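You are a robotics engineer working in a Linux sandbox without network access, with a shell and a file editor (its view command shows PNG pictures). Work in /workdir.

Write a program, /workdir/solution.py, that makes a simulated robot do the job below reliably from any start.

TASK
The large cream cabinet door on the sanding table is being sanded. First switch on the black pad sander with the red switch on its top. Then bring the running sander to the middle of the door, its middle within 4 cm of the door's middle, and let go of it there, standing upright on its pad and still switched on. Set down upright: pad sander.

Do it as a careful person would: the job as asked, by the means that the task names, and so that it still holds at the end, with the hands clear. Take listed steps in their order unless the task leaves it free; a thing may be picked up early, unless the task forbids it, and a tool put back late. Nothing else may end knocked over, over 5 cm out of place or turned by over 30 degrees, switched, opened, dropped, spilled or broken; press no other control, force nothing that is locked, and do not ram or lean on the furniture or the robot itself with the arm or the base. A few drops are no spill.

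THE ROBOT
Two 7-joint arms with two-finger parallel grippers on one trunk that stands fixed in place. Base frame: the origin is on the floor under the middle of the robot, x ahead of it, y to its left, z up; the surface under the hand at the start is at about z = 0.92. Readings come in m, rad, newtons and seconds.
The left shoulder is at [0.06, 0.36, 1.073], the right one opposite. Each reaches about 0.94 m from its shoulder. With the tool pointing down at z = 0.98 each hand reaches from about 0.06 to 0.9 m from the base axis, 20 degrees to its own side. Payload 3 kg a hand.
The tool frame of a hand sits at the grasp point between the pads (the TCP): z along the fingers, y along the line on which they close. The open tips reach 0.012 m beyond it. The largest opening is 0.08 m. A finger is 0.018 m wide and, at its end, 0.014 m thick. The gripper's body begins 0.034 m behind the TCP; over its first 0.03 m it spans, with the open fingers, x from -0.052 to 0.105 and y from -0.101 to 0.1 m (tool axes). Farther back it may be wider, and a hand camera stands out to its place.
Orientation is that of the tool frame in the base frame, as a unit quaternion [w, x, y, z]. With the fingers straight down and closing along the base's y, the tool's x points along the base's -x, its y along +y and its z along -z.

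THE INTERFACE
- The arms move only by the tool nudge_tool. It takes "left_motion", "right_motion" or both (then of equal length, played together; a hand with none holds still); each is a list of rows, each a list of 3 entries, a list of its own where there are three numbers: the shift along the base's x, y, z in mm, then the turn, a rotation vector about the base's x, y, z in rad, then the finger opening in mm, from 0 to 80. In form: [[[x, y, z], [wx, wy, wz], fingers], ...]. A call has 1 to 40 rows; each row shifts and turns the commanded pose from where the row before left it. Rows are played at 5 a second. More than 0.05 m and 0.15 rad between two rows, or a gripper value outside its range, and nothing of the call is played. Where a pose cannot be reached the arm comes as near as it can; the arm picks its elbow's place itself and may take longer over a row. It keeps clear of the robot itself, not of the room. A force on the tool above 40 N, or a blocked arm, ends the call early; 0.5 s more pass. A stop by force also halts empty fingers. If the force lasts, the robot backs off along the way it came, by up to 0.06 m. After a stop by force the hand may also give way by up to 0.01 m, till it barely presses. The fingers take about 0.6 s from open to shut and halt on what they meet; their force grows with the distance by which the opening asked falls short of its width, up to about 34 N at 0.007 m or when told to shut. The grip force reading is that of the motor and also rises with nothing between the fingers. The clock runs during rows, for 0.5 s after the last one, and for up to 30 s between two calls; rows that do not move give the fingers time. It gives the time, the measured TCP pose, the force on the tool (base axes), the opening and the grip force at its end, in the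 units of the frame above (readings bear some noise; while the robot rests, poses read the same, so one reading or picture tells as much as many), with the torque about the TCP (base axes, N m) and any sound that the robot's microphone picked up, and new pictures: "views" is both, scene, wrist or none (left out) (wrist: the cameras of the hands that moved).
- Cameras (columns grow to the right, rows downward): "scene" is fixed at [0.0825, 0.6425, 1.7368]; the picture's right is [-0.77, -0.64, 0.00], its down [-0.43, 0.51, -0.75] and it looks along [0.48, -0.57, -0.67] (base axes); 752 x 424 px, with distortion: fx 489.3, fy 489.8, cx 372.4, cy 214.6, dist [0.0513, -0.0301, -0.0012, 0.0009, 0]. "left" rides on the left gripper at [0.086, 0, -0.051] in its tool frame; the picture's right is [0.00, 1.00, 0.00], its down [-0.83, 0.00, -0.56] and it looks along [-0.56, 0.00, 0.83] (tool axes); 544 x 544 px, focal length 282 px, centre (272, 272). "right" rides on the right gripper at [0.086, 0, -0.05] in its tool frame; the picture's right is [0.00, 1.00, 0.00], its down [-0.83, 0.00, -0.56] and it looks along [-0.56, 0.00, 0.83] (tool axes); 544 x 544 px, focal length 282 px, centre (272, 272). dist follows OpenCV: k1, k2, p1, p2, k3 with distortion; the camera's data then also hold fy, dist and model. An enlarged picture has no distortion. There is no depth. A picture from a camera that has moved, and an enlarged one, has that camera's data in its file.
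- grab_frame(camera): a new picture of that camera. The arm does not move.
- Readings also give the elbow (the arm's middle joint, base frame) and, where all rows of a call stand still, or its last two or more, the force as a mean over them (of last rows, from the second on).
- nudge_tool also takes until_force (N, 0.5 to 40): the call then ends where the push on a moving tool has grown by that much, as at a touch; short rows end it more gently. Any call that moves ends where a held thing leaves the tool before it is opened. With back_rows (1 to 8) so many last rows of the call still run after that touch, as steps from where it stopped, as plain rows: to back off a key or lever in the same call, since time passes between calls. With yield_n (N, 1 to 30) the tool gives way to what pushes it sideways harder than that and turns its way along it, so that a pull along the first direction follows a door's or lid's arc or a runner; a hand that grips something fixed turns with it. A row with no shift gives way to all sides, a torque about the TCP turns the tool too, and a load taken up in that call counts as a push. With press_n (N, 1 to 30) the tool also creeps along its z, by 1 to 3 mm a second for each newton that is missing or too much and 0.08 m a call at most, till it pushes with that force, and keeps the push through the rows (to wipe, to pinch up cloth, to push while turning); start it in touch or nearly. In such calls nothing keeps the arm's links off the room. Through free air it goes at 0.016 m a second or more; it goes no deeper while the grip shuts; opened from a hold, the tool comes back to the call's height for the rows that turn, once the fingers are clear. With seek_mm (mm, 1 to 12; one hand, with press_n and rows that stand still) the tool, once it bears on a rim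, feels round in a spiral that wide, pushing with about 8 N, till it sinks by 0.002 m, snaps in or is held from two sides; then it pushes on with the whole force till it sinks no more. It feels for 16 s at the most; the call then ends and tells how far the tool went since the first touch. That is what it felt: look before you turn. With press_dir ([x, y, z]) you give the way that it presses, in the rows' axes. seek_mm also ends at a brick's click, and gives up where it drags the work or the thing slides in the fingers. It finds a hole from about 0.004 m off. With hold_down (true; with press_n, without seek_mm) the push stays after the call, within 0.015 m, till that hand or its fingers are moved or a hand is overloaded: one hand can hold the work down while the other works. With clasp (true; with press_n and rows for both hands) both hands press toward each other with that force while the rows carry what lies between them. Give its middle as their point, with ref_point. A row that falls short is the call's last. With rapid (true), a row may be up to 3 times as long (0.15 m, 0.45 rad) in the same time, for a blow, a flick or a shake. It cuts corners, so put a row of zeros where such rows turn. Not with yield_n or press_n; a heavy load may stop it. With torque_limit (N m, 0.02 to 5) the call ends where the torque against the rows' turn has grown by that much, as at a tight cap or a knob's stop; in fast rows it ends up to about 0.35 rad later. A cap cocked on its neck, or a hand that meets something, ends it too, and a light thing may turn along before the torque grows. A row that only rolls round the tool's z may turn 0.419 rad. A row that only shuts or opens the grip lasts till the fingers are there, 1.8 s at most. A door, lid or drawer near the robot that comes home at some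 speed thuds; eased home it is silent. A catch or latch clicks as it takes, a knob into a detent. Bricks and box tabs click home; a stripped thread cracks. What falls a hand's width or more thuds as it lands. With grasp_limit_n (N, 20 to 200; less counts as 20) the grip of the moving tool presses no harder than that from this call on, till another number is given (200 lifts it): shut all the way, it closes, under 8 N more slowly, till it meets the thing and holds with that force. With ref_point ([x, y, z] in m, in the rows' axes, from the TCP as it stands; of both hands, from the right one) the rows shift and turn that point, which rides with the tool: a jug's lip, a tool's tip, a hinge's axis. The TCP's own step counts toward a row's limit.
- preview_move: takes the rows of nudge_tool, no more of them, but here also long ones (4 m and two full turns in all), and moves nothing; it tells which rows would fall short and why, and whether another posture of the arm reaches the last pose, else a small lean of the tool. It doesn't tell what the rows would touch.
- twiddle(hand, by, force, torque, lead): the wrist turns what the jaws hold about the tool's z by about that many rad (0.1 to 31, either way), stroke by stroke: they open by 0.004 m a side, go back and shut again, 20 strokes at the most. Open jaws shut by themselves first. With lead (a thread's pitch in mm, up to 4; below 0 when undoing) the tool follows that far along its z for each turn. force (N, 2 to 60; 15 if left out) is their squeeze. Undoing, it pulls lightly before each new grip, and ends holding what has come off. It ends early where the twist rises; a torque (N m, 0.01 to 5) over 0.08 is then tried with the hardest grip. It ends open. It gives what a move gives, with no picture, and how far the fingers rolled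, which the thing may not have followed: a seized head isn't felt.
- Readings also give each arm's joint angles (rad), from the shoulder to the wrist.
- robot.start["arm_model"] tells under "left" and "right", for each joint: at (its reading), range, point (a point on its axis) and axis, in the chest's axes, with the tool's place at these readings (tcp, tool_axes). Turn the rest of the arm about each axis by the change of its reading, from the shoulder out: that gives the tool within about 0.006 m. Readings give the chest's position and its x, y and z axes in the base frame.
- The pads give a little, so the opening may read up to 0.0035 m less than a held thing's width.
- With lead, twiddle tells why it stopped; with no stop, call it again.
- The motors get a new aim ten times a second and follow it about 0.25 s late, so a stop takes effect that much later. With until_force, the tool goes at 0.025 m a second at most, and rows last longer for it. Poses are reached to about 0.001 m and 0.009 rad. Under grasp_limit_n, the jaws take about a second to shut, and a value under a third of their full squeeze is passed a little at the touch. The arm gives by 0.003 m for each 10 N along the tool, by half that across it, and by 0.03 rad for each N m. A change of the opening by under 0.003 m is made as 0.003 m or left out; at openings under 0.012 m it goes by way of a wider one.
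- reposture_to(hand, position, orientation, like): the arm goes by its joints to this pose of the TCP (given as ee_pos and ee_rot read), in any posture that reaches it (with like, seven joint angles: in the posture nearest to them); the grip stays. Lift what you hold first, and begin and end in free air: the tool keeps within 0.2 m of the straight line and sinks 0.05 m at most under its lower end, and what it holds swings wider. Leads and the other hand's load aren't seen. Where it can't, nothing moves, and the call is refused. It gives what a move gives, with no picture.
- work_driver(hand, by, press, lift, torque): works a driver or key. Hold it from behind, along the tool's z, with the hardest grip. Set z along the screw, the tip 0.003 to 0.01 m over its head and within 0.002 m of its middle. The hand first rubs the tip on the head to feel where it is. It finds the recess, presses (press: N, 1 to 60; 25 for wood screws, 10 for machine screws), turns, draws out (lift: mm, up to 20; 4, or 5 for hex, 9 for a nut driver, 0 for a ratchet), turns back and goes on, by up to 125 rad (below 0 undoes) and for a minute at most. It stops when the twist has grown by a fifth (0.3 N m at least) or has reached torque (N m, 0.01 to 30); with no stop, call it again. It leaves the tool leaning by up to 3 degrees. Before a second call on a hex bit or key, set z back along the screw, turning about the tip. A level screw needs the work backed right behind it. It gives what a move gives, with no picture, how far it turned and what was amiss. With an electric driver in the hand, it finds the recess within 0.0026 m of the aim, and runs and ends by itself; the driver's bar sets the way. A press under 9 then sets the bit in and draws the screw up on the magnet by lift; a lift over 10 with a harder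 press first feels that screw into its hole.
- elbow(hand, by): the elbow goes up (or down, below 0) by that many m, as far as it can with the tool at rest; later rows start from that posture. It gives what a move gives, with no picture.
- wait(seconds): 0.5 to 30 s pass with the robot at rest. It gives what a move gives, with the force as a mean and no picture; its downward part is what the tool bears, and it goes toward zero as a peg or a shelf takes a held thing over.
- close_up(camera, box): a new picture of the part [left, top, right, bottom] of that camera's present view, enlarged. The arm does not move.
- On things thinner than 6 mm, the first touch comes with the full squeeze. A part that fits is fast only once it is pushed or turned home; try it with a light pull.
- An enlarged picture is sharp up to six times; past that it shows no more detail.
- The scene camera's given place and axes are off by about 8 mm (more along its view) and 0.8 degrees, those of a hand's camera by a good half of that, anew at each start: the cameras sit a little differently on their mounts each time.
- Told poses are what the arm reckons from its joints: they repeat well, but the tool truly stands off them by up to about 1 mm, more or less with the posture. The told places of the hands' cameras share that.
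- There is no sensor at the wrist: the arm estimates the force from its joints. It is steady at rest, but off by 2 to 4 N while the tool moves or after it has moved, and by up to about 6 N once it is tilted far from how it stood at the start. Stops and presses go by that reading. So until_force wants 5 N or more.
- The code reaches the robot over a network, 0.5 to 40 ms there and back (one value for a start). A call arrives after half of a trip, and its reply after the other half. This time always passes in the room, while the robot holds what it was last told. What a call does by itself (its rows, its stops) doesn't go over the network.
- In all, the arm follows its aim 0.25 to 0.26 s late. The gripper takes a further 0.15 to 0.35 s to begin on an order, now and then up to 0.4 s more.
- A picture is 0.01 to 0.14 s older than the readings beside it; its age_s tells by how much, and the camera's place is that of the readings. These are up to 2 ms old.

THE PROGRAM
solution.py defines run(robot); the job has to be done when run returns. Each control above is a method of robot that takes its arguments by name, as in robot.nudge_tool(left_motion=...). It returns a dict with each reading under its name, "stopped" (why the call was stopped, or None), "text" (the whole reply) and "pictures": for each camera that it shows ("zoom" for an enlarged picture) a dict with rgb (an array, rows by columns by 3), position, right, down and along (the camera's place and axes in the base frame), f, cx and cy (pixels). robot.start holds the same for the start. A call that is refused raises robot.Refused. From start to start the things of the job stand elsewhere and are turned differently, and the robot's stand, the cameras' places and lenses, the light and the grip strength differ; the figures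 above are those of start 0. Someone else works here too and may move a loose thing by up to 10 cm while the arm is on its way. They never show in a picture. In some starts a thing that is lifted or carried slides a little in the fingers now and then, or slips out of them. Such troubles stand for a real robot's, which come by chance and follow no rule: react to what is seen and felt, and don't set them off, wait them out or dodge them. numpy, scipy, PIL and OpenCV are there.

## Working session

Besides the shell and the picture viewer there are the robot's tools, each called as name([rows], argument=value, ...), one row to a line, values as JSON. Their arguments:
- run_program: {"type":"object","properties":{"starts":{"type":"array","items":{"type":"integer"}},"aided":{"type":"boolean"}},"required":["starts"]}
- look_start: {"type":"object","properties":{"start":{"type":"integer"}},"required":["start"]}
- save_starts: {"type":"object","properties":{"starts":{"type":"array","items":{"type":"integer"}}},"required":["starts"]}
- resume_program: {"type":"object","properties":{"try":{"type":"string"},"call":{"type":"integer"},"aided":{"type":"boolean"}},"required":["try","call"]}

Start 0 reads:
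t: 0.0
left_ee_pos: [0.5136, 0.3968, 1.3237]
left_ee_rot: [0.001, 0.0, 1.0, 0.0]
left_contact_force: [0.0, 0.0, 0.0]
left_torque: [0.0, 0.0, 0.0]
left_gripper_width: 0.08
left_grip_force: 0.0
left_joint angles: [-0.019, -0.267, -0.049, 1.709, -0.014, 1.698, -0.07]
left_elbow: [0.0561, 0.3641, 1.3998]
right_ee_pos: [0.4016, -0.0853, 1.4115]
right_ee_rot: [0.0, 0.0, 1.0, 0.0]
right_contact_force: [0.0, 0.0, 0.0]
right_torque: [0.0, 0.0, 0.0]
right_gripper_width: 0.08
right_grip_force: 0.1
right_joint angles: [0.536, -0.18, 0.115, 1.367, 0.023, 1.953, 0.658]
right_elbow: [0.076, -0.34, 1.399]
chest position: [-0.0002, -0.0001, 1.073]
chest axes: [[1.0, -0.0002, 0.0], [0.0002, 1.0, 0.0], [0.0, 0.0, 1.0]]
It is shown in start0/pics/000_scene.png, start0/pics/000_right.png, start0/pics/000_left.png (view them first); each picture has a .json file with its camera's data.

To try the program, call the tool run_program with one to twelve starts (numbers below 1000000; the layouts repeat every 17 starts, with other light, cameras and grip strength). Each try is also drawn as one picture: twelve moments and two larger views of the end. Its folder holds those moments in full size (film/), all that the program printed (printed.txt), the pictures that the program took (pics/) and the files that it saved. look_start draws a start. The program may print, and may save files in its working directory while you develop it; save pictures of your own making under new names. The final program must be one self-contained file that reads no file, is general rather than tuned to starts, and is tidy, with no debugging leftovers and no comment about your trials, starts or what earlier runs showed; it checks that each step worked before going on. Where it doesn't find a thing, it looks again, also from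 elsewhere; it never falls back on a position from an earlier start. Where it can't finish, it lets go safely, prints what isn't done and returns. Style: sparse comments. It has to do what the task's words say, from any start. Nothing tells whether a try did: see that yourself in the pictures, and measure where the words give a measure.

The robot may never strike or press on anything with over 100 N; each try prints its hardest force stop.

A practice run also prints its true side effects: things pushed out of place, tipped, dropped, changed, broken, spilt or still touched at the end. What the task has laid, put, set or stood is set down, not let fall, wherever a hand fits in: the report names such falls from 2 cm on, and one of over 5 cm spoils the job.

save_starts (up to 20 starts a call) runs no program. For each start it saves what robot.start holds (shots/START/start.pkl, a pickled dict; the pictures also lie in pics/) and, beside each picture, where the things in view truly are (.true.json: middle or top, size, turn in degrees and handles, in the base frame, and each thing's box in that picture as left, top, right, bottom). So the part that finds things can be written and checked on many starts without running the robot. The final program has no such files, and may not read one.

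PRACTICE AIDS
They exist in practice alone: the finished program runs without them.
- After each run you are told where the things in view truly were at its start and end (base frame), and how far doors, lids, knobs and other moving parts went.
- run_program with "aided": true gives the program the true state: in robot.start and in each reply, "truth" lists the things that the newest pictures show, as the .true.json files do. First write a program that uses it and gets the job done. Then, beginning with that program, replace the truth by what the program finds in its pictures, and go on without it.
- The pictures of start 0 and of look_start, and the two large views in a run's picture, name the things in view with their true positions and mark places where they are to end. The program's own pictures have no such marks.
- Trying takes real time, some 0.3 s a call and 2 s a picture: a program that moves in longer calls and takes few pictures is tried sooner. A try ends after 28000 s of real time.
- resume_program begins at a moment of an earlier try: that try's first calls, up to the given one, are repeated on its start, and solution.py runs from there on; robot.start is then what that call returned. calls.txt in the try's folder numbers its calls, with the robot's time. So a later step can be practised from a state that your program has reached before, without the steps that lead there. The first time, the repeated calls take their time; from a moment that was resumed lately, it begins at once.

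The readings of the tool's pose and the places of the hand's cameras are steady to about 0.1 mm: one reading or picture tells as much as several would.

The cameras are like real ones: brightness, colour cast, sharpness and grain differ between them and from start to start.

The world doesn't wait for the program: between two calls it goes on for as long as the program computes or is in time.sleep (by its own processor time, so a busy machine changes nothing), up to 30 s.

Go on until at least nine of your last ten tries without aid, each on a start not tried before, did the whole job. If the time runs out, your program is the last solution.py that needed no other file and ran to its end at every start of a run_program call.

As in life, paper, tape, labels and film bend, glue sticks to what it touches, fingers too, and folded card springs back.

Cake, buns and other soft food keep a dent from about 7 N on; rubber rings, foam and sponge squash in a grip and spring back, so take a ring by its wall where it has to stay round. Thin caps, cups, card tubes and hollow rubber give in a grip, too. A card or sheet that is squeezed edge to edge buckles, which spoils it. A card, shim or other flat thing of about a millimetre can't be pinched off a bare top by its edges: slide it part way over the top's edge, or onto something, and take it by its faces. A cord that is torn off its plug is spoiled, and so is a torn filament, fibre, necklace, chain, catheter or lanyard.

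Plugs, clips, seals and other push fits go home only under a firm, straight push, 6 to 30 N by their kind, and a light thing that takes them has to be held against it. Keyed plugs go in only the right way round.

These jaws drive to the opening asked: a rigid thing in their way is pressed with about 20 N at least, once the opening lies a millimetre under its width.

```bash
cd /workdir; ls -laR . | head -50; cat start0/pics/*.json; nproc; free -g; python3 -c "import cv2, scipy, numpy; print(cv2.__version__, scipy.__version__, numpy.__version__)"
```

```text
.:
total 16
drwxr-xr-x  4 agent agent 4096 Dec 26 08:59 .
drwxr-xr-x 22 root  root  4096 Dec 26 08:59 ..
drwxr-xr-x  2 agent agent 4096 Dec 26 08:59 pics
drwxr-xr-x  3 agent agent 4096 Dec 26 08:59 start0

./pics:
total 8
drwxr-xr-x 2 agent agent 4096 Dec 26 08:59 .
drwxr-xr-x 4 agent agent 4096 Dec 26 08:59 ..

./start0:
total 12
drwxr-xr-x 3 agent agent 4096 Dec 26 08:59 .
drwxr-xr-x 4 agent agent 4096 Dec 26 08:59 ..
drwxr-xr-x 2 agent agent 4096 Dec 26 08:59 pics

./start0/pics:
total 1444
drwxr-xr-x 2 agent agent   4096 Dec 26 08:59 .
drwxr-xr-x 3 agent agent   4096 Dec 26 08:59 ..
-rw-r--r-- 1 agent agent    196 Jan  1  1970 000_left.json
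-rw-r--r-- 1 agent agent 470896 Jan  1  1970 000_left.png
-rw-r--r-- 1 agent agent    198 Jan  1  1970 000_right.json
-rw-r--r-- 1 agent agent 469227 Jan  1  1970 000_right.png
-rw-r--r-- 1 agent agent    276 Jan  1  1970 000_scene.json
-rw-r--r-- 1 agent agent 515014 Jan  1  1970 000_scene.png
{"position": [0.4274, 0.3975, 1.3748], "right": [0.0002, 1.0, -0.0008], "down": [0.8268, 0.0002, 0.5625], "along": [0.5625, -0.0008, -0.8268], "f": 282.3, "cx": 272.0, "cy": 272.0, "age_s": 0.136}{"position": [0.3149, -0.0855, 1.4615], "right": [0.0004, 1.0, -0.0003], "down": [0.8274, -0.0002, 0.5616], "along": [0.5616, -0.0004, -0.8274], "f": 282.3, "cx": 272.0, "cy": 272.0, "age_s": 0.123}{"position": [0.0825, 0.6425, 1.7368], "right": [-0.7683, -0.6401, 0.0], "down": [-0.4263, 0.5117, -0.746], "along": [0.4775, -0.5732, -0.666], "f": 489.3, "cx": 372.4, "cy": 214.6, "fy": 489.8, "dist": [0.0513, -0.0301, -0.0012, 0.0009, 0], "model": "radial", "age_s": 0.116}2
               total        used        free      shared  buff/cache   available
Mem:               3           0           3           0           0           3
Swap:              0           0           0
4.12.0 1.16.1 2.3.5
```

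View /workdir/start0/pics/000_scene.png

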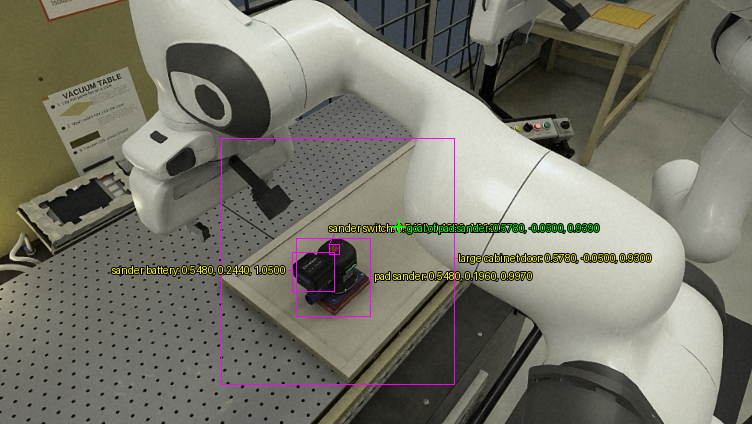

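View /workdir/start0/pics/000_right.png

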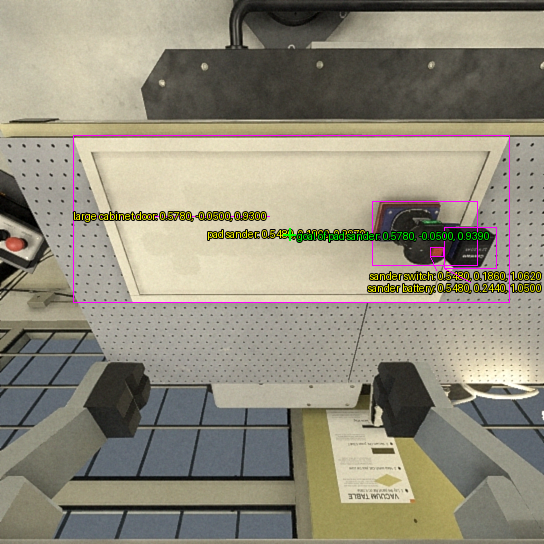

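View /workdir/start0/pics/000_left.png

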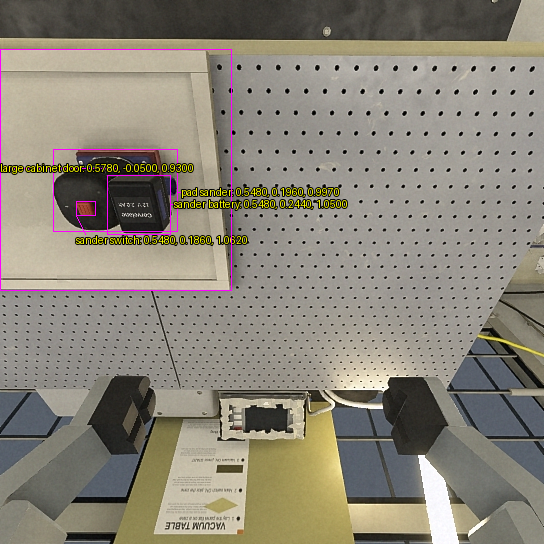

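save_starts(starts=[0,1,2,3,4,5,6,7,8,9,10,11,12,13,14,15,16])

```text
shots/0: start.pkl, pics/000_scene.true.json, pics/000_right.true.json, pics/000_left.true.json
shots/1: start.pkl, pics/000_scene.true.json, pics/000_right.true.json, pics/000_left.true.json
shots/2: start.pkl, pics/000_scene.true.json, pics/000_right.true.json, pics/000_left.true.json
shots/3: start.pkl, pics/000_scene.true.json, pics/000_right.true.json, pics/000_left.true.json
shots/4: start.pkl, pics/000_scene.true.json, pics/000_right.true.json, pics/000_left.true.json
shots/5: start.pkl, pics/000_scene.true.json, pics/000_right.true.json, pics/000_left.true.json
shots/6: start.pkl, pics/000_scene.true.json, pics/000_right.true.json, pics/000_left.true.json
shots/7: start.pkl, pics/000_scene.true.json, pics/000_right.true.json, pics/000_left.true.json
shots/8: start.pkl, pics/000_scene.true.json, pics/000_right.true.json, pics/000_left.true.json
shots/9: start.pkl, pics/000_scene.true.json, pics/000_right.true.json, pics/000_left.true.json
shots/10: start.pkl, pics/000_scene.true.json, pics/000_right.true.json, pics/000_left.true.json
shots/11: start.pkl, pics/000_scene.true.json, pics/000_right.true.json, pics/000_left.true.json
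shots/12: start.pkl, pics/000_scene.true.json, pics/000_right.true.json, pics/000_left.true.json
shots/13: start.pkl, pics/000_scene.true.json, pics/000_right.true.json, pics/000_left.true.json
shots/14: start.pkl, pics/000_scene.true.json, pics/000_right.true.json, pics/000_left.true.json
shots/15: start.pkl, pics/000_scene.true.json, pics/000_right.true.json, pics/000_left.true.json
shots/16: start.pkl, pics/000_scene.true.json, pics/000_right.true.json, pics/000_left.true.json
```

```bash
cd /workdir; ls shots/0 shots/0/pics; cat shots/0/pics/*.true.json; python3 -c "
import pickle
s=pickle.load(open('shots/0/start.pkl','rb'))
for k,v in s.items():
    if k=='pictures':
        for c,p in v.items(): print(c,{a:(b.shape if a=='rgb' else b) for a,b in p.items()})
    else: print(k,v)
"
```

```text
shots/0:
pics
start.pkl

shots/0/pics:
000_left.json
000_left.png
000_left.true.json
000_right.json
000_right.png
000_right.true.json
000_scene.json
000_scene.png
000_scene.true.json
{"time_s": 0.0, "things": [{"name": "sander switch", "centre": [0.548, 0.186, 1.062], "handles": [[0.548, 0.186, 1.066]], "moves": "slides", "axis": [0.0, -1.0, 0.0], "now": 0.0, "shut_open": [0.0, 0.01], "box": [76, 201, 95, 215]}, {"name": "pad sander", "centre": [0.548, 0.196, 0.997], "size": [0.144, 0.08, 0.123], "yaw": -90.0, "tilt": 0, "foot_top_z": [0.936, 1.059], "box": [53, 149, 177, 231]}, {"name": "large cabinet door", "centre": [0.578, -0.05, 0.93], "size": [0.735, 0.362, 0.021], "yaw": -90.0, "tilt": 0, "foot_top_z": [0.92, 0.941], "box": [0, 49, 231, 290]}, {"name": "sander battery", "centre": [0.548, 0.244, 1.05], "size": [0.05, 0.062, 0.034], "yaw": -90.0, "tilt": 0, "foot_top_z": [1.033, 1.067], "box": [107, 175, 170, 234]}]}{"time_s": 0.0, "things": [{"name": "sander switch", "centre":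 [0.548, 0.186, 1.062], "handles": [[0.548, 0.186, 1.066]], "moves": "slides", "axis": [0.0, -1.0, 0.0], "now": 0.0, "shut_open": [0.0, 0.01], "box": [430, 247, 443, 256]}, {"name": "pad sander", "centre": [0.548, 0.196, 0.997], "size": [0.144, 0.08, 0.123], "yaw": -90.0, "tilt": 0, "foot_top_z": [0.936, 1.059], "box": [372, 201, 477, 265]}, {"name": "large cabinet door", "centre": [0.578, -0.05, 0.93], "size": [0.735, 0.362, 0.021], "yaw": -90.0, "tilt": 0, "foot_top_z": [0.92, 0.941], "box": [73, 135, 509, 302]}, {"name": "sander battery", "centre": [0.548, 0.244, 1.05], "size": [0.05, 0.062, 0.034], "yaw": -90.0, "tilt": 0, "foot_top_z": [1.033, 1.067], "box": [444, 227, 496, 268]}]}{"time_s": 0.0, "things": [{"name": "sander switch", "centre": [0.548, 0.186, 1.062], "handles": [[0.548, 0.186, 1.066]], "moves": "slides", "axis": [0.0, -1.0, 0.0], "now": 0.0, "shut_open": [0.0, 0.01], "box": [329, 244, 339, 254]}, {"name": "pad sander", "centre": [0.548, 0.196, 0.997], "size": [0.144, 0.08, 0.123], "yaw": -90.0, "tilt": 0, "foot_top_z": [0.936, 1.059], "box": [296, 238, 370, 316]}, {"name": "large cabinet door", "centre": [0.578, -0.05, 0.93], "size": [0.735, 0.362, 0.021], "yaw": -90.0, "tilt": 0, "foot_top_z": [0.92, 0.941], "box": [221, 138, 454, 384]}, {"name": "sander battery", "centre": [0.548, 0.244, 1.05], "size": [0.05, 0.062, 0.034], "yaw": -90.0, "tilt": 0, "foot_top_z": [1.033, 1.067], "box": [292, 252, 334, 291]}]}stopped None
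text t: 0.0
left_ee_pos: [0.5136, 0.3968, 1.3237]
left_ee_rot: [0.001, 0.0, 1.0, 0.0]
left_contact_force: [0.0, 0.0, 0.0]
left_torque: [0.0, 0.0, 0.0]
left_gripper_width: 0.08
left_grip_force: 0.0
left_joint angles: [-0.019, -0.267, -0.049, 1.709, -0.014, 1.698, -0.07]
left_elbow: [0.0561, 0.3641, 1.3998]
right_ee_pos: [0.4016, -0.0853, 1.4115]
right_ee_rot: [0.0, 0.0, 1.0, 0.0]
right_contact_force: [0.0, 0.0, 0.0]
right_torque: [0.0, 0.0, 0.0]
right_gripper_width: 0.08
right_grip_force: 0.1
right_joint angles: [0.536, -0.18, 0.115, 1.367, 0.023, 1.953, 0.658]
right_elbow: [0.076, -0.34, 1.399]
chest position: [-0.0002, -0.0001, 1.073]
chest axes: [[1.0, -0.0002, 0.0], [0.0002, 1.0, 0.0], [0.0, 0.0, 1.0]]
t 0.0
left_ee_pos [0.5136, 0.3968, 1.3237]
left_ee_rot [0.001, 0.0, 1.0, 0.0]
left_contact_force [0.0, 0.0, 0.0]
left_torque [0.0, 0.0, 0.0]
left_gripper_width 0.08
left_grip_force 0.0
left_joint angles [-0.019, -0.267, -0.049, 1.709, -0.014, 1.698, -0.07]
left_elbow [0.0561, 0.3641, 1.3998]
right_ee_pos [0.4016, -0.0853, 1.4115]
right_ee_rot [0.0, 0.0, 1.0, 0.0]
right_contact_force [0.0, 0.0, 0.0]
right_torque [0.0, 0.0, 0.0]
right_gripper_width 0.08
right_grip_force 0.1
right_joint angles [0.536, -0.18, 0.115, 1.367, 0.023, 1.953, 0.658]
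right_elbow [0.076, -0.34, 1.399]
chest position [-0.0002, -0.0001, 1.073]
chest axes [[1.0, -0.0002, 0.0], [0.0002, 1.0, 0.0], [0.0, 0.0, 1.0]]
scene {'position': array([0.0825, 0.6425, 1.7368]), 'right': array([-0.7683, -0.6401,  0.    ]), 'down': array([-0.4263,  0.5117, -0.746 ]), 'along': array([ 0.4775, -0.5732, -0.666 ]), 'f': 489.3, 'cx': 372.4, 'cy': 214.6, 'fy': 489.8, 'dist': array([ 0.0513, -0.0301, -0.0012,  0.0009,  0.    ]), 'model': 'radial', 'age_s': 0.116, 'rgb': (424, 752, 3)}
right {'position': array([ 0.3149, -0.0855,  1.4615]), 'right': array([ 4.e-04,  1.e+00, -3.e-04]), 'down': array([ 8.274e-01, -2.000e-04,  5.616e-01]), 'along': array([ 5.616e-01, -4.000e-04, -8.274e-01]), 'f': 282.3, 'cx': 272.0, 'cy': 272.0, 'age_s': 0.123, 'rgb': (544, 544, 3)}
left {'position': array([0.4274, 0.3975, 1.3748]), 'right': array([ 2.e-04,  1.e+00, -8.e-04]), 'down': array([8.268e-01, 2.000e-04, 5.625e-01]), 'along': array([ 5.625e-01, -8.000e-04, -8.268e-01]), 'f': 282.3, 'cx': 272.0, 'cy': 272.0, 'age_s': 0.136, 'rgb': (544, 544, 3)}
arm_model {'left': {'at': [-0.01972, -0.26651, -0.04974, 1.70798, -0.01309, 1.69873, -0.06929], 'range': [[-2.86234, 2.86234], [-1.72788, 1.72788], [-2.86234, 2.86234], [0.10472, 3.03687], [-2.86234, 2.86234], [-0.57596, 3.12414], [-3.64774, 2.07694]], 'point': [[0.06, 0.36, 0.0], [0.06, 0.36, 0.0], [-0.0232, 0.3584, 0.3048], [0.0562, 0.364, 0.3265], [0.4254, 0.3908, 0.4577], [0.4254, 0.3908, 0.4577], [0.5133, 0.3969, 0.3508]], 'axis': [[0.0, 0.0, -1.0], [-0.0198, 0.9998, 0.0], [0.2633, 0.0052, -0.9647], [-0.0677, 0.9976, -0.0131], [-0.9893, -0.0688, -0.1286], [-0.0694, 0.9976, 0.0], [-0.001, -0.0001, 1.0]], 'slides': [False, False, False, False, False, False, False], 'tcp': [0.5134, 0.3969, 0.2508], 'tool_axes': [[-1.0, -0.0001, -0.001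], [-0.0001, 1.0, 0.0001], [0.001, 0.0001, -1.0]]}, 'right': {'at': [0.53564, -0.18064, 0.11554, 1.36712, 0.02269, 1.95355, 0.65799], 'range': [[-2.86234, 2.86234], [-1.72788, 1.72788], [-2.86234, 2.86234], [0.10472, 3.03687], [-2.86234, 2.86234], [-0.57596, 3.12414], [-3.64774, 2.07694]], 'point': [[0.06, -0.36, 0.0], [0.06, -0.36, 0.0], [0.0112, -0.389, 0.3109], [0.0757, -0.3396, 0.3256], [0.332, -0.1393, 0.5456], [0.332, -0.1393, 0.5456], [0.4016, -0.0854, 0.4386]], 'axis': [[0.0, 0.0, 1.0], [-0.5104, 0.8599, 0.0], [-0.1544, -0.0917, 0.9837], [-0.6046, 0.7963, -0.0207], [0.734, 0.5671, 0.3737], [-0.6115, 0.7913, 0.0003], [-0.0001, 0.0003, -1.0]], 'slides': [False, False, False, False, False, False, False], 'tcp': [0.4016, -0.0854, 0.3386], 'tool_axes': [[-1.0, 0.0001, 0.0001], [0.0001, 1.0, 0.0003], [-0.0001, 0.0003, -1.0]]}}
```

```bash
cd /workdir; python3 -c "
import json,pickle,numpy as np
for i in range(17):
    s=pickle.load(open(f'shots/{i}/start.pkl','rb'))
    print(i, s['left_ee_pos'], s['left_ee_rot'], s['right_ee_pos'],s['right_ee_rot'], s['chest position'] if 'chest position' in s else '')
    seen={}
    for c in ['scene','left','right']:
        d=json.load(open(f'shots/{i}/pics/000_{c}.true.json'))
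        for t in (d if isinstance(d,list) else d.get('things',d)):
            seen[t['name']]=t
    for n,t in seen.items(): print('   ',{k:v for k,v in t.items() if k!='box'})
"
```

```text
0 [0.5136, 0.3968, 1.3237] [0.001, 0.0, 1.0, 0.0] [0.4016, -0.0853, 1.4115] [0.0, 0.0, 1.0, 0.0] [-0.0002, -0.0001, 1.073]
    {'name': 'sander switch', 'centre': [0.548, 0.186, 1.062], 'handles': [[0.548, 0.186, 1.066]], 'moves': 'slides', 'axis': [0.0, -1.0, 0.0], 'now': 0.0, 'shut_open': [0.0, 0.01]}
    {'name': 'pad sander', 'centre': [0.548, 0.196, 0.997], 'size': [0.144, 0.08, 0.123], 'yaw': -90.0, 'tilt': 0, 'foot_top_z': [0.936, 1.059]}
    {'name': 'large cabinet door', 'centre': [0.578, -0.05, 0.93], 'size': [0.735, 0.362, 0.021], 'yaw': -90.0, 'tilt': 0, 'foot_top_z': [0.92, 0.941]}
    {'name': 'sander battery', 'centre': [0.548, 0.244, 1.05], 'size': [0.05, 0.062, 0.034], 'yaw': -90.0, 'tilt': 0, 'foot_top_z': [1.033, 1.067]}
1 [0.4231, 0.319, 1.3598] [0.0, 0.001, 1.0, 0.0] [0.4798, -0.0699, 1.3496] [0.0, 0.0, 1.0, 0.0] [0.0, 0.0001, 1.0731]
    {'name': 'sander switch', 'centre': [0.5, 0.186, 1.062], 'handles': [[0.5, 0.186, 1.066]], 'moves': 'slides', 'axis': [0.0, -1.0, 0.0], 'now': 0.0, 'shut_open': [0.0, 0.01]}
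    {'name': 'pad sander', 'centre': [0.5, 0.196, 0.997], 'size': [0.144, 0.08, 0.123], 'yaw': -90.0, 'tilt': 0, 'foot_top_z': [0.936, 1.059]}
    {'name': 'large cabinet door', 'centre': [0.53, -0.05, 0.93], 'size': [0.735, 0.362, 0.021], 'yaw': -90.0, 'tilt': 0, 'foot_top_z': [0.92, 0.941]}
    {'name': 'sander battery', 'centre': [0.5, 0.244, 1.05], 'size': [0.05, 0.062, 0.034], 'yaw': -90.0, 'tilt': 0, 'foot_top_z': [1.033, 1.067]}
2 [0.4506, 0.1811, 1.394] [0.0, 0.0, 1.0, 0.0] [0.4517, -0.2678, 1.4113] [0.0, 0.0, 1.0, 0.0] [-0.0001, 0.0001, 1.073]
    {'name': 'sander switch', 'centre': [0.62, -0.003, 1.062], 'handles': [[0.62, -0.003, 1.066]], 'moves': 'slides', 'axis': [0.0, -1.0, 0.0], 'now': 0.0, 'shut_open': [0.0, 0.01]}
    {'name': 'pad sander', 'centre': [0.62, 0.007, 0.997], 'size': [0.144, 0.08, 0.123], 'yaw': -90.0, 'tilt': 0, 'foot_top_z': [0.936, 1.059]}
    {'name': 'large cabinet door', 'centre': [0.65, -0.239, 0.93], 'size': [0.735, 0.362, 0.021], 'yaw': -90.0, 'tilt': 0, 'foot_top_z': [0.92, 0.941]}
    {'name': 'sander battery', 'centre': [0.62, 0.055, 1.05], 'size': [0.05, 0.062, 0.034], 'yaw': -90.0, 'tilt': 0, 'foot_top_z': [1.033, 1.067]}
3 [0.4421, 0.3059, 1.3209] [0.0, 0.0, 1.0, 0.0] [0.4706, -0.1164, 1.3674] [0.001, 0.0, 1.0, 0.002] [0.0001, -0.0001, 1.0731]
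    {'name': 'sander switch', 'centre': [0.62, 0.188, 1.062], 'handles': [[0.62, 0.188, 1.066]], 'moves': 'slides', 'axis': [0.0, -1.0, 0.0], 'now': 0.0, 'shut_open': [0.0, 0.01]}
    {'name': 'pad sander', 'centre': [0.62, 0.198, 0.997], 'size': [0.144, 0.08, 0.123], 'yaw': -90.0, 'tilt': 0, 'foot_top_z': [0.936, 1.059]}
    {'name': 'large cabinet door', 'centre': [0.65, -0.048, 0.93], 'size': [0.735, 0.362, 0.021], 'yaw': -90.0, 'tilt': 0, 'foot_top_z': [0.92, 0.941]}
    {'name': 'sander battery', 'centre': [0.62, 0.246, 1.05], 'size': [0.05, 0.062, 0.034], 'yaw': -90.0, 'tilt': 0, 'foot_top_z': [1.033, 1.067]}
4 [0.471, 0.2614, 1.3923] [0.001, 0.0, 1.0, 0.0] [0.445, -0.1941, 1.3557] [0.0, 0.0, 1.0, 0.0] [0.0, -0.0, 1.073]
    {'name': 'sander switch', 'centre': [0.72, 0.117, 1.062], 'handles': [[0.72, 0.117, 1.066]], 'moves': 'slides', 'axis': [0.0, -1.0, 0.0], 'now': 0.0, 'shut_open': [0.0, 0.01]}
    {'name': 'pad sander', 'centre': [0.72, 0.127, 0.997], 'size': [0.144, 0.08, 0.123], 'yaw': -90.0, 'tilt': 0, 'foot_top_z': [0.936, 1.059]}
    {'name': 'large cabinet door', 'centre': [0.75, -0.119, 0.93], 'size': [0.735, 0.362, 0.021], 'yaw': -90.0, 'tilt': 0, 'foot_top_z': [0.92, 0.941]}
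    {'name': 'sander battery', 'centre': [0.72, 0.175, 1.05], 'size': [0.05, 0.062, 0.034], 'yaw': -90.0, 'tilt': 0, 'foot_top_z': [1.033, 1.067]}
5 [0.4746, 0.0997, 1.3398] [0.0, 0.0, 1.0, 0.0] [0.5217, -0.2868, 1.3483] [0.0, 0.001, 1.0, -0.001] [0.0, -0.0002, 1.073]
    {'name': 'sander switch', 'centre': [0.62, -0.024, 1.062], 'handles': [[0.62, -0.024, 1.066]], 'moves': 'slides', 'axis': [0.0, -1.0, 0.0], 'now': 0.0, 'shut_open': [0.0, 0.01]}
    {'name': 'pad sander', 'centre': [0.62, -0.014, 0.997], 'size': [0.144, 0.08, 0.123], 'yaw': -90.0, 'tilt': 0, 'foot_top_z': [0.936, 1.059]}
    {'name': 'large cabinet door', 'centre': [0.65, -0.26, 0.93], 'size': [0.735, 0.362, 0.021], 'yaw': -90.0, 'tilt': 0, 'foot_top_z': [0.92, 0.941]}
    {'name': 'sander battery', 'centre': [0.62, 0.034, 1.05], 'size': [0.05, 0.062, 0.034], 'yaw': -90.0, 'tilt': 0, 'foot_top_z': [1.033, 1.067]}
6 [0.4625, 0.3258, 1.3227] [-0.001, 0.0, 1.0, 0.0] [0.476, -0.0924, 1.3601] [0.0, 0.001, 1.0, 0.0] [-0.0, -0.0001, 1.0731]
    {'name': 'sander switch', 'centre': [0.62, 0.18, 1.062], 'handles': [[0.62, 0.18, 1.066]], 'moves': 'slides', 'axis': [0.0, -1.0, 0.0], 'now': 0.0, 'shut_open': [0.0, 0.01]}
    {'name': 'pad sander', 'centre': [0.62, 0.19, 0.997], 'size': [0.144, 0.08, 0.123], 'yaw': -90.0, 'tilt': 0, 'foot_top_z': [0.936, 1.059]}
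    {'name': 'large cabinet door', 'centre': [0.65, -0.056, 0.93], 'size': [0.735, 0.362, 0.021], 'yaw': -90.0, 'tilt': 0, 'foot_top_z': [0.92, 0.941]}
    {'name': 'sander battery', 'centre': [0.62, 0.238, 1.05], 'size': [0.05, 0.062, 0.034], 'yaw': -90.0, 'tilt': 0, 'foot_top_z': [1.033, 1.067]}
7 [0.5406, 0.2247, 1.3295] [0.001, 0.0, 1.0, 0.0] [0.4539, -0.1704, 1.3596] [0.001, 0.0, 1.0, 0.0] [0.0001, 0.0001, 1.0729]
    {'name': 'sander switch', 'centre': [0.62, 0.046, 1.062], 'handles': [[0.62, 0.046, 1.066]], 'moves': 'slides', 'axis': [0.0, -1.0, 0.0], 'now': 0.0, 'shut_open': [0.0, 0.01]}
    {'name': 'pad sander', 'centre': [0.62, 0.056, 0.997], 'size': [0.144, 0.08, 0.123], 'yaw': -90.0, 'tilt': 0, 'foot_top_z': [0.936, 1.059]}
    {'name': 'large cabinet door', 'centre': [0.65, -0.19, 0.93], 'size': [0.735, 0.362, 0.021], 'yaw': -90.0, 'tilt': 0, 'foot_top_z': [0.92, 0.941]}
    {'name': 'sander battery', 'centre': [0.62, 0.104, 1.05], 'size': [0.05, 0.062, 0.034], 'yaw': -90.0, 'tilt': 0, 'foot_top_z': [1.033, 1.067]}
8 [0.5758, 0.2898, 1.3315] [0.0, 0.0, 1.0, 0.0] [0.4602, -0.1542, 1.3227] [0.0, 0.001, 1.0, 0.0] [0.0, -0.0, 1.0729]
    {'name': 'sander switch', 'centre': [0.62, 0.081, 1.062], 'handles': [[0.62, 0.081, 1.066]], 'moves': 'slides', 'axis': [0.0, -1.0, 0.0], 'now': 0.0, 'shut_open': [0.0, 0.01]}
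    {'name': 'pad sander', 'centre': [0.62, 0.091, 0.997], 'size': [0.144, 0.08, 0.123], 'yaw': -90.0, 'tilt': 0, 'foot_top_z': [0.936, 1.059]}
    {'name': 'large cabinet door', 'centre': [0.65, -0.155, 0.93], 'size': [0.735, 0.362, 0.021], 'yaw': -90.0, 'tilt': 0, 'foot_top_z': [0.92, 0.941]}
    {'name': 'sander battery', 'centre': [0.62, 0.139, 1.05], 'size': [0.05, 0.062, 0.034], 'yaw': -90.0, 'tilt': 0, 'foot_top_z': [1.033, 1.067]}
9 [0.4595, 0.3447, 1.329] [0.001, 0.001, 1.0, 0.0] [0.3324, -0.0483, 1.4272] [0.0, 0.0, 1.0, 0.0] [-0.0001, 0.0001, 1.073]
    {'name': 'sander switch', 'centre': [0.67, 0.207, 1.062], 'handles': [[0.67, 0.207, 1.066]], 'moves': 'slides', 'axis': [0.0, -1.0, 0.0], 'now': 0.0, 'shut_open': [0.0, 0.01]}
    {'name': 'pad sander', 'centre': [0.67, 0.217, 0.997], 'size': [0.144, 0.08, 0.123], 'yaw': -90.0, 'tilt': 0, 'foot_top_z': [0.936, 1.059]}
    {'name': 'large cabinet door', 'centre': [0.7, -0.029, 0.93], 'size': [0.735, 0.362, 0.021], 'yaw': -90.0, 'tilt': 0, 'foot_top_z': [0.92, 0.941]}
    {'name': 'sander battery', 'centre': [0.67, 0.265, 1.05], 'size': [0.05, 0.062, 0.034], 'yaw': -90.0, 'tilt': 0, 'foot_top_z': [1.033, 1.067]}
10 [0.4886, 0.3043, 1.3636] [0.0, 0.0, 1.0, 0.0] [0.4789, -0.0767, 1.3328] [0.0, 0.0, 1.0, 0.0] [0.0001, 0.0, 1.073]
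    {'name': 'sander switch', 'centre': [0.67, 0.186, 1.062], 'handles': [[0.67, 0.186, 1.066]], 'moves': 'slides', 'axis': [0.0, -1.0, 0.0], 'now': 0.0, 'shut_open': [0.0, 0.01]}
    {'name': 'pad sander', 'centre': [0.67, 0.196, 0.997], 'size': [0.144, 0.08, 0.123], 'yaw': -90.0, 'tilt': 0, 'foot_top_z': [0.936, 1.059]}
    {'name': 'large cabinet door', 'centre': [0.7, -0.05, 0.93], 'size': [0.735, 0.362, 0.021], 'yaw': -90.0, 'tilt': 0, 'foot_top_z': [0.92, 0.941]}
    {'name': 'sander battery', 'centre': [0.67, 0.244, 1.05], 'size': [0.05, 0.062, 0.034], 'yaw': -90.0, 'tilt': 0, 'foot_top_z': [1.033, 1.067]}
11 [0.3847, 0.1437, 1.4154] [0.0, 0.0, 1.0, -0.001] [0.4495, -0.1825, 1.4022] [-0.001, 0.0, 1.0, 0.0] [0.0001, -0.0, 1.073]
    {'name': 'sander switch', 'centre': [0.62, 0.039, 1.062], 'handles': [[0.62, 0.039, 1.066]], 'moves': 'slides', 'axis': [0.0, -1.0, 0.0], 'now': 0.0, 'shut_open': [0.0, 0.01]}
    {'name': 'pad sander', 'centre': [0.62, 0.049, 0.997], 'size': [0.144, 0.08, 0.123], 'yaw': -90.0, 'tilt': 0, 'foot_top_z': [0.936, 1.059]}
    {'name': 'large cabinet door', 'centre': [0.65, -0.197, 0.93], 'size': [0.735, 0.362, 0.021], 'yaw': -90.0, 'tilt': 0, 'foot_top_z': [0.92, 0.941]}
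    {'name': 'sander battery', 'centre': [0.62, 0.097, 1.05], 'size': [0.05, 0.062, 0.034], 'yaw': -90.0, 'tilt': 0, 'foot_top_z': [1.033, 1.067]}
12 [0.5485, 0.2898, 1.3574] [0.001, -0.001, 1.0, 0.001] [0.3939, -0.1159, 1.4037] [0.0, 0.0, 1.0, 0.0] [-0.0, -0.0001, 1.0732]
    {'name': 'sander switch', 'centre': [0.727, 0.086, 1.062], 'handles': [[0.727, 0.086, 1.066]], 'moves': 'slides', 'axis': [0.0, -1.0, 0.0], 'now': 0.0, 'shut_open': [0.0, 0.01]}
    {'name': 'pad sander', 'centre': [0.727, 0.096, 0.997], 'size': [0.144, 0.08, 0.123], 'yaw': -90.0, 'tilt': 0, 'foot_top_z': [0.936, 1.059]}
    {'name': 'large cabinet door', 'centre': [0.757, -0.15, 0.93], 'size': [0.735, 0.362, 0.021], 'yaw': -90.0, 'tilt': 0, 'foot_top_z': [0.92, 0.941]}
    {'name': 'sander battery', 'centre': [0.727, 0.144, 1.05], 'size': [0.05, 0.062, 0.034], 'yaw': -90.0, 'tilt': 0, 'foot_top_z': [1.033, 1.067]}
13 [0.4609, 0.1517, 1.3534] [0.0, 0.0, 1.0, 0.0] [0.4354, -0.2137, 1.4081] [0.001, 0.0, 1.0, 0.0] [0.0, 0.0001, 1.0729]
    {'name': 'sander switch', 'centre': [0.62, 0.07, 1.062], 'handles': [[0.62, 0.07, 1.066]], 'moves': 'slides', 'axis': [0.0, -1.0, 0.0], 'now': 0.0, 'shut_open': [0.0, 0.01]}
    {'name': 'pad sander', 'centre': [0.62, 0.08, 0.997], 'size': [0.144, 0.08, 0.123], 'yaw': -90.0, 'tilt': 0, 'foot_top_z': [0.936, 1.059]}
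    {'name': 'large cabinet door', 'centre': [0.65, -0.166, 0.93], 'size': [0.735, 0.362, 0.021], 'yaw': -90.0, 'tilt': 0, 'foot_top_z': [0.92, 0.941]}
    {'name': 'sander battery', 'centre': [0.62, 0.128, 1.05], 'size': [0.05, 0.062, 0.034], 'yaw': -90.0, 'tilt': 0, 'foot_top_z': [1.033, 1.067]}
14 [0.4765, 0.2767, 1.4047] [0.0, 0.0, 1.0, 0.0] [0.4636, -0.143, 1.3889] [0.0, 0.0, 1.0, 0.0] [0.0, -0.0001, 1.073]
    {'name': 'sander switch', 'centre': [0.743, 0.186, 1.062], 'handles': [[0.743, 0.186, 1.066]], 'moves': 'slides', 'axis': [0.0, -1.0, 0.0], 'now': 0.0, 'shut_open': [0.0, 0.01]}
    {'name': 'pad sander', 'centre': [0.743, 0.196, 0.997], 'size': [0.144, 0.08, 0.123], 'yaw': -90.0, 'tilt': 0, 'foot_top_z': [0.936, 1.059]}
    {'name': 'large cabinet door', 'centre': [0.773, -0.05, 0.93], 'size': [0.735, 0.362, 0.021], 'yaw': -90.0, 'tilt': 0, 'foot_top_z': [0.92, 0.941]}
    {'name': 'sander battery', 'centre': [0.743, 0.244, 1.05], 'size': [0.05, 0.062, 0.034], 'yaw': -90.0, 'tilt': 0, 'foot_top_z': [1.033, 1.067]}
15 [0.4701, 0.267, 1.4061] [0.0, 0.0, 1.0, 0.0] [0.4483, -0.1855, 1.4132] [0.001, 0.0, 1.0, 0.0] [0.0001, -0.0001, 1.073]
    {'name': 'sander switch', 'centre': [0.684, 0.086, 1.062], 'handles': [[0.684, 0.086, 1.066]], 'moves': 'slides', 'axis': [0.0, -1.0, 0.0], 'now': 0.0, 'shut_open': [0.0, 0.01]}
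    {'name': 'pad sander', 'centre': [0.684, 0.096, 0.997], 'size': [0.144, 0.08, 0.123], 'yaw': -90.0, 'tilt': 0, 'foot_top_z': [0.936, 1.059]}
    {'name': 'large cabinet door', 'centre': [0.714, -0.15, 0.93], 'size': [0.735, 0.362, 0.021], 'yaw': -90.0, 'tilt': 0, 'foot_top_z': [0.92, 0.941]}
    {'name': 'sander battery', 'centre': [0.684, 0.144, 1.05], 'size': [0.05, 0.062, 0.034], 'yaw': -90.0, 'tilt': 0, 'foot_top_z': [1.033, 1.067]}
16 [0.4365, 0.2107, 1.3559] [-0.001, 0.0, 1.0, 0.0] [0.49, -0.1633, 1.3807] [0.0, 0.0, 1.0, 0.0] [0.0001, -0.0001, 1.0729]
    {'name': 'sander switch', 'centre': [0.684, 0.086, 1.062], 'handles': [[0.684, 0.086, 1.066]], 'moves': 'slides', 'axis': [0.0, -1.0, 0.0], 'now': 0.0, 'shut_open': [0.0, 0.01]}
    {'name': 'pad sander', 'centre': [0.684, 0.096, 0.997], 'size': [0.144, 0.08, 0.123], 'yaw': -90.0, 'tilt': 0, 'foot_top_z': [0.936, 1.059]}
    {'name': 'large cabinet door', 'centre': [0.714, -0.15, 0.93], 'size': [0.735, 0.362, 0.021], 'yaw': -90.0, 'tilt': 0, 'foot_top_z': [0.92, 0.941]}
    {'name': 'sander battery', 'centre': [0.684, 0.144, 1.05], 'size': [0.05, 0.062, 0.034], 'yaw': -90.0, 'tilt': 0, 'foot_top_z': [1.033, 1.067]}
```

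```bash
cd /workdir; mkdir -p tmp; python3 -c "
import pickle,numpy as np,cv2
from PIL import Image
for cam in ['left','right','scene']:
    ims=[]
    for i in range(17):
        s=pickle.load(open(f'shots/{i}/start.pkl','rb'))
        im=s['pictures'][cam]['rgb'].copy()
        im=cv2.resize(im,None,fx=.6,fy=.6,interpolation=cv2.INTER_AREA)
        cv2.putText(im,str(i),(5,20),0,.7,(255,0,0),2)
        ims.append(im)
    n=6 if cam!='scene' else 4
    while len(ims)%n: ims.append(ims[0]*0)
    Image.fromarray(np.vstack([np.hstack(ims[k:k+n]) for k in range(0,len(ims),n)])).save(f'tmp/m_{cam}.png')
s=pickle.load(open(f'shots/0/start.pkl','rb'))
a=cv2.resize(s['pictures']['left']['rgb'][130:260,40:200],None,fx=6,fy=6,interpolation=cv2.INTER_CUBIC)
b=cv2.resize(s['pictures']['scene']['rgb'][210:340,250:410],None,fx=6,fy=6,interpolation=cv2.INTER_CUBIC)
Image.fromarray(np.hstack([a,b])).save('tmp/z.png')
"
```

```text
(no output)
```

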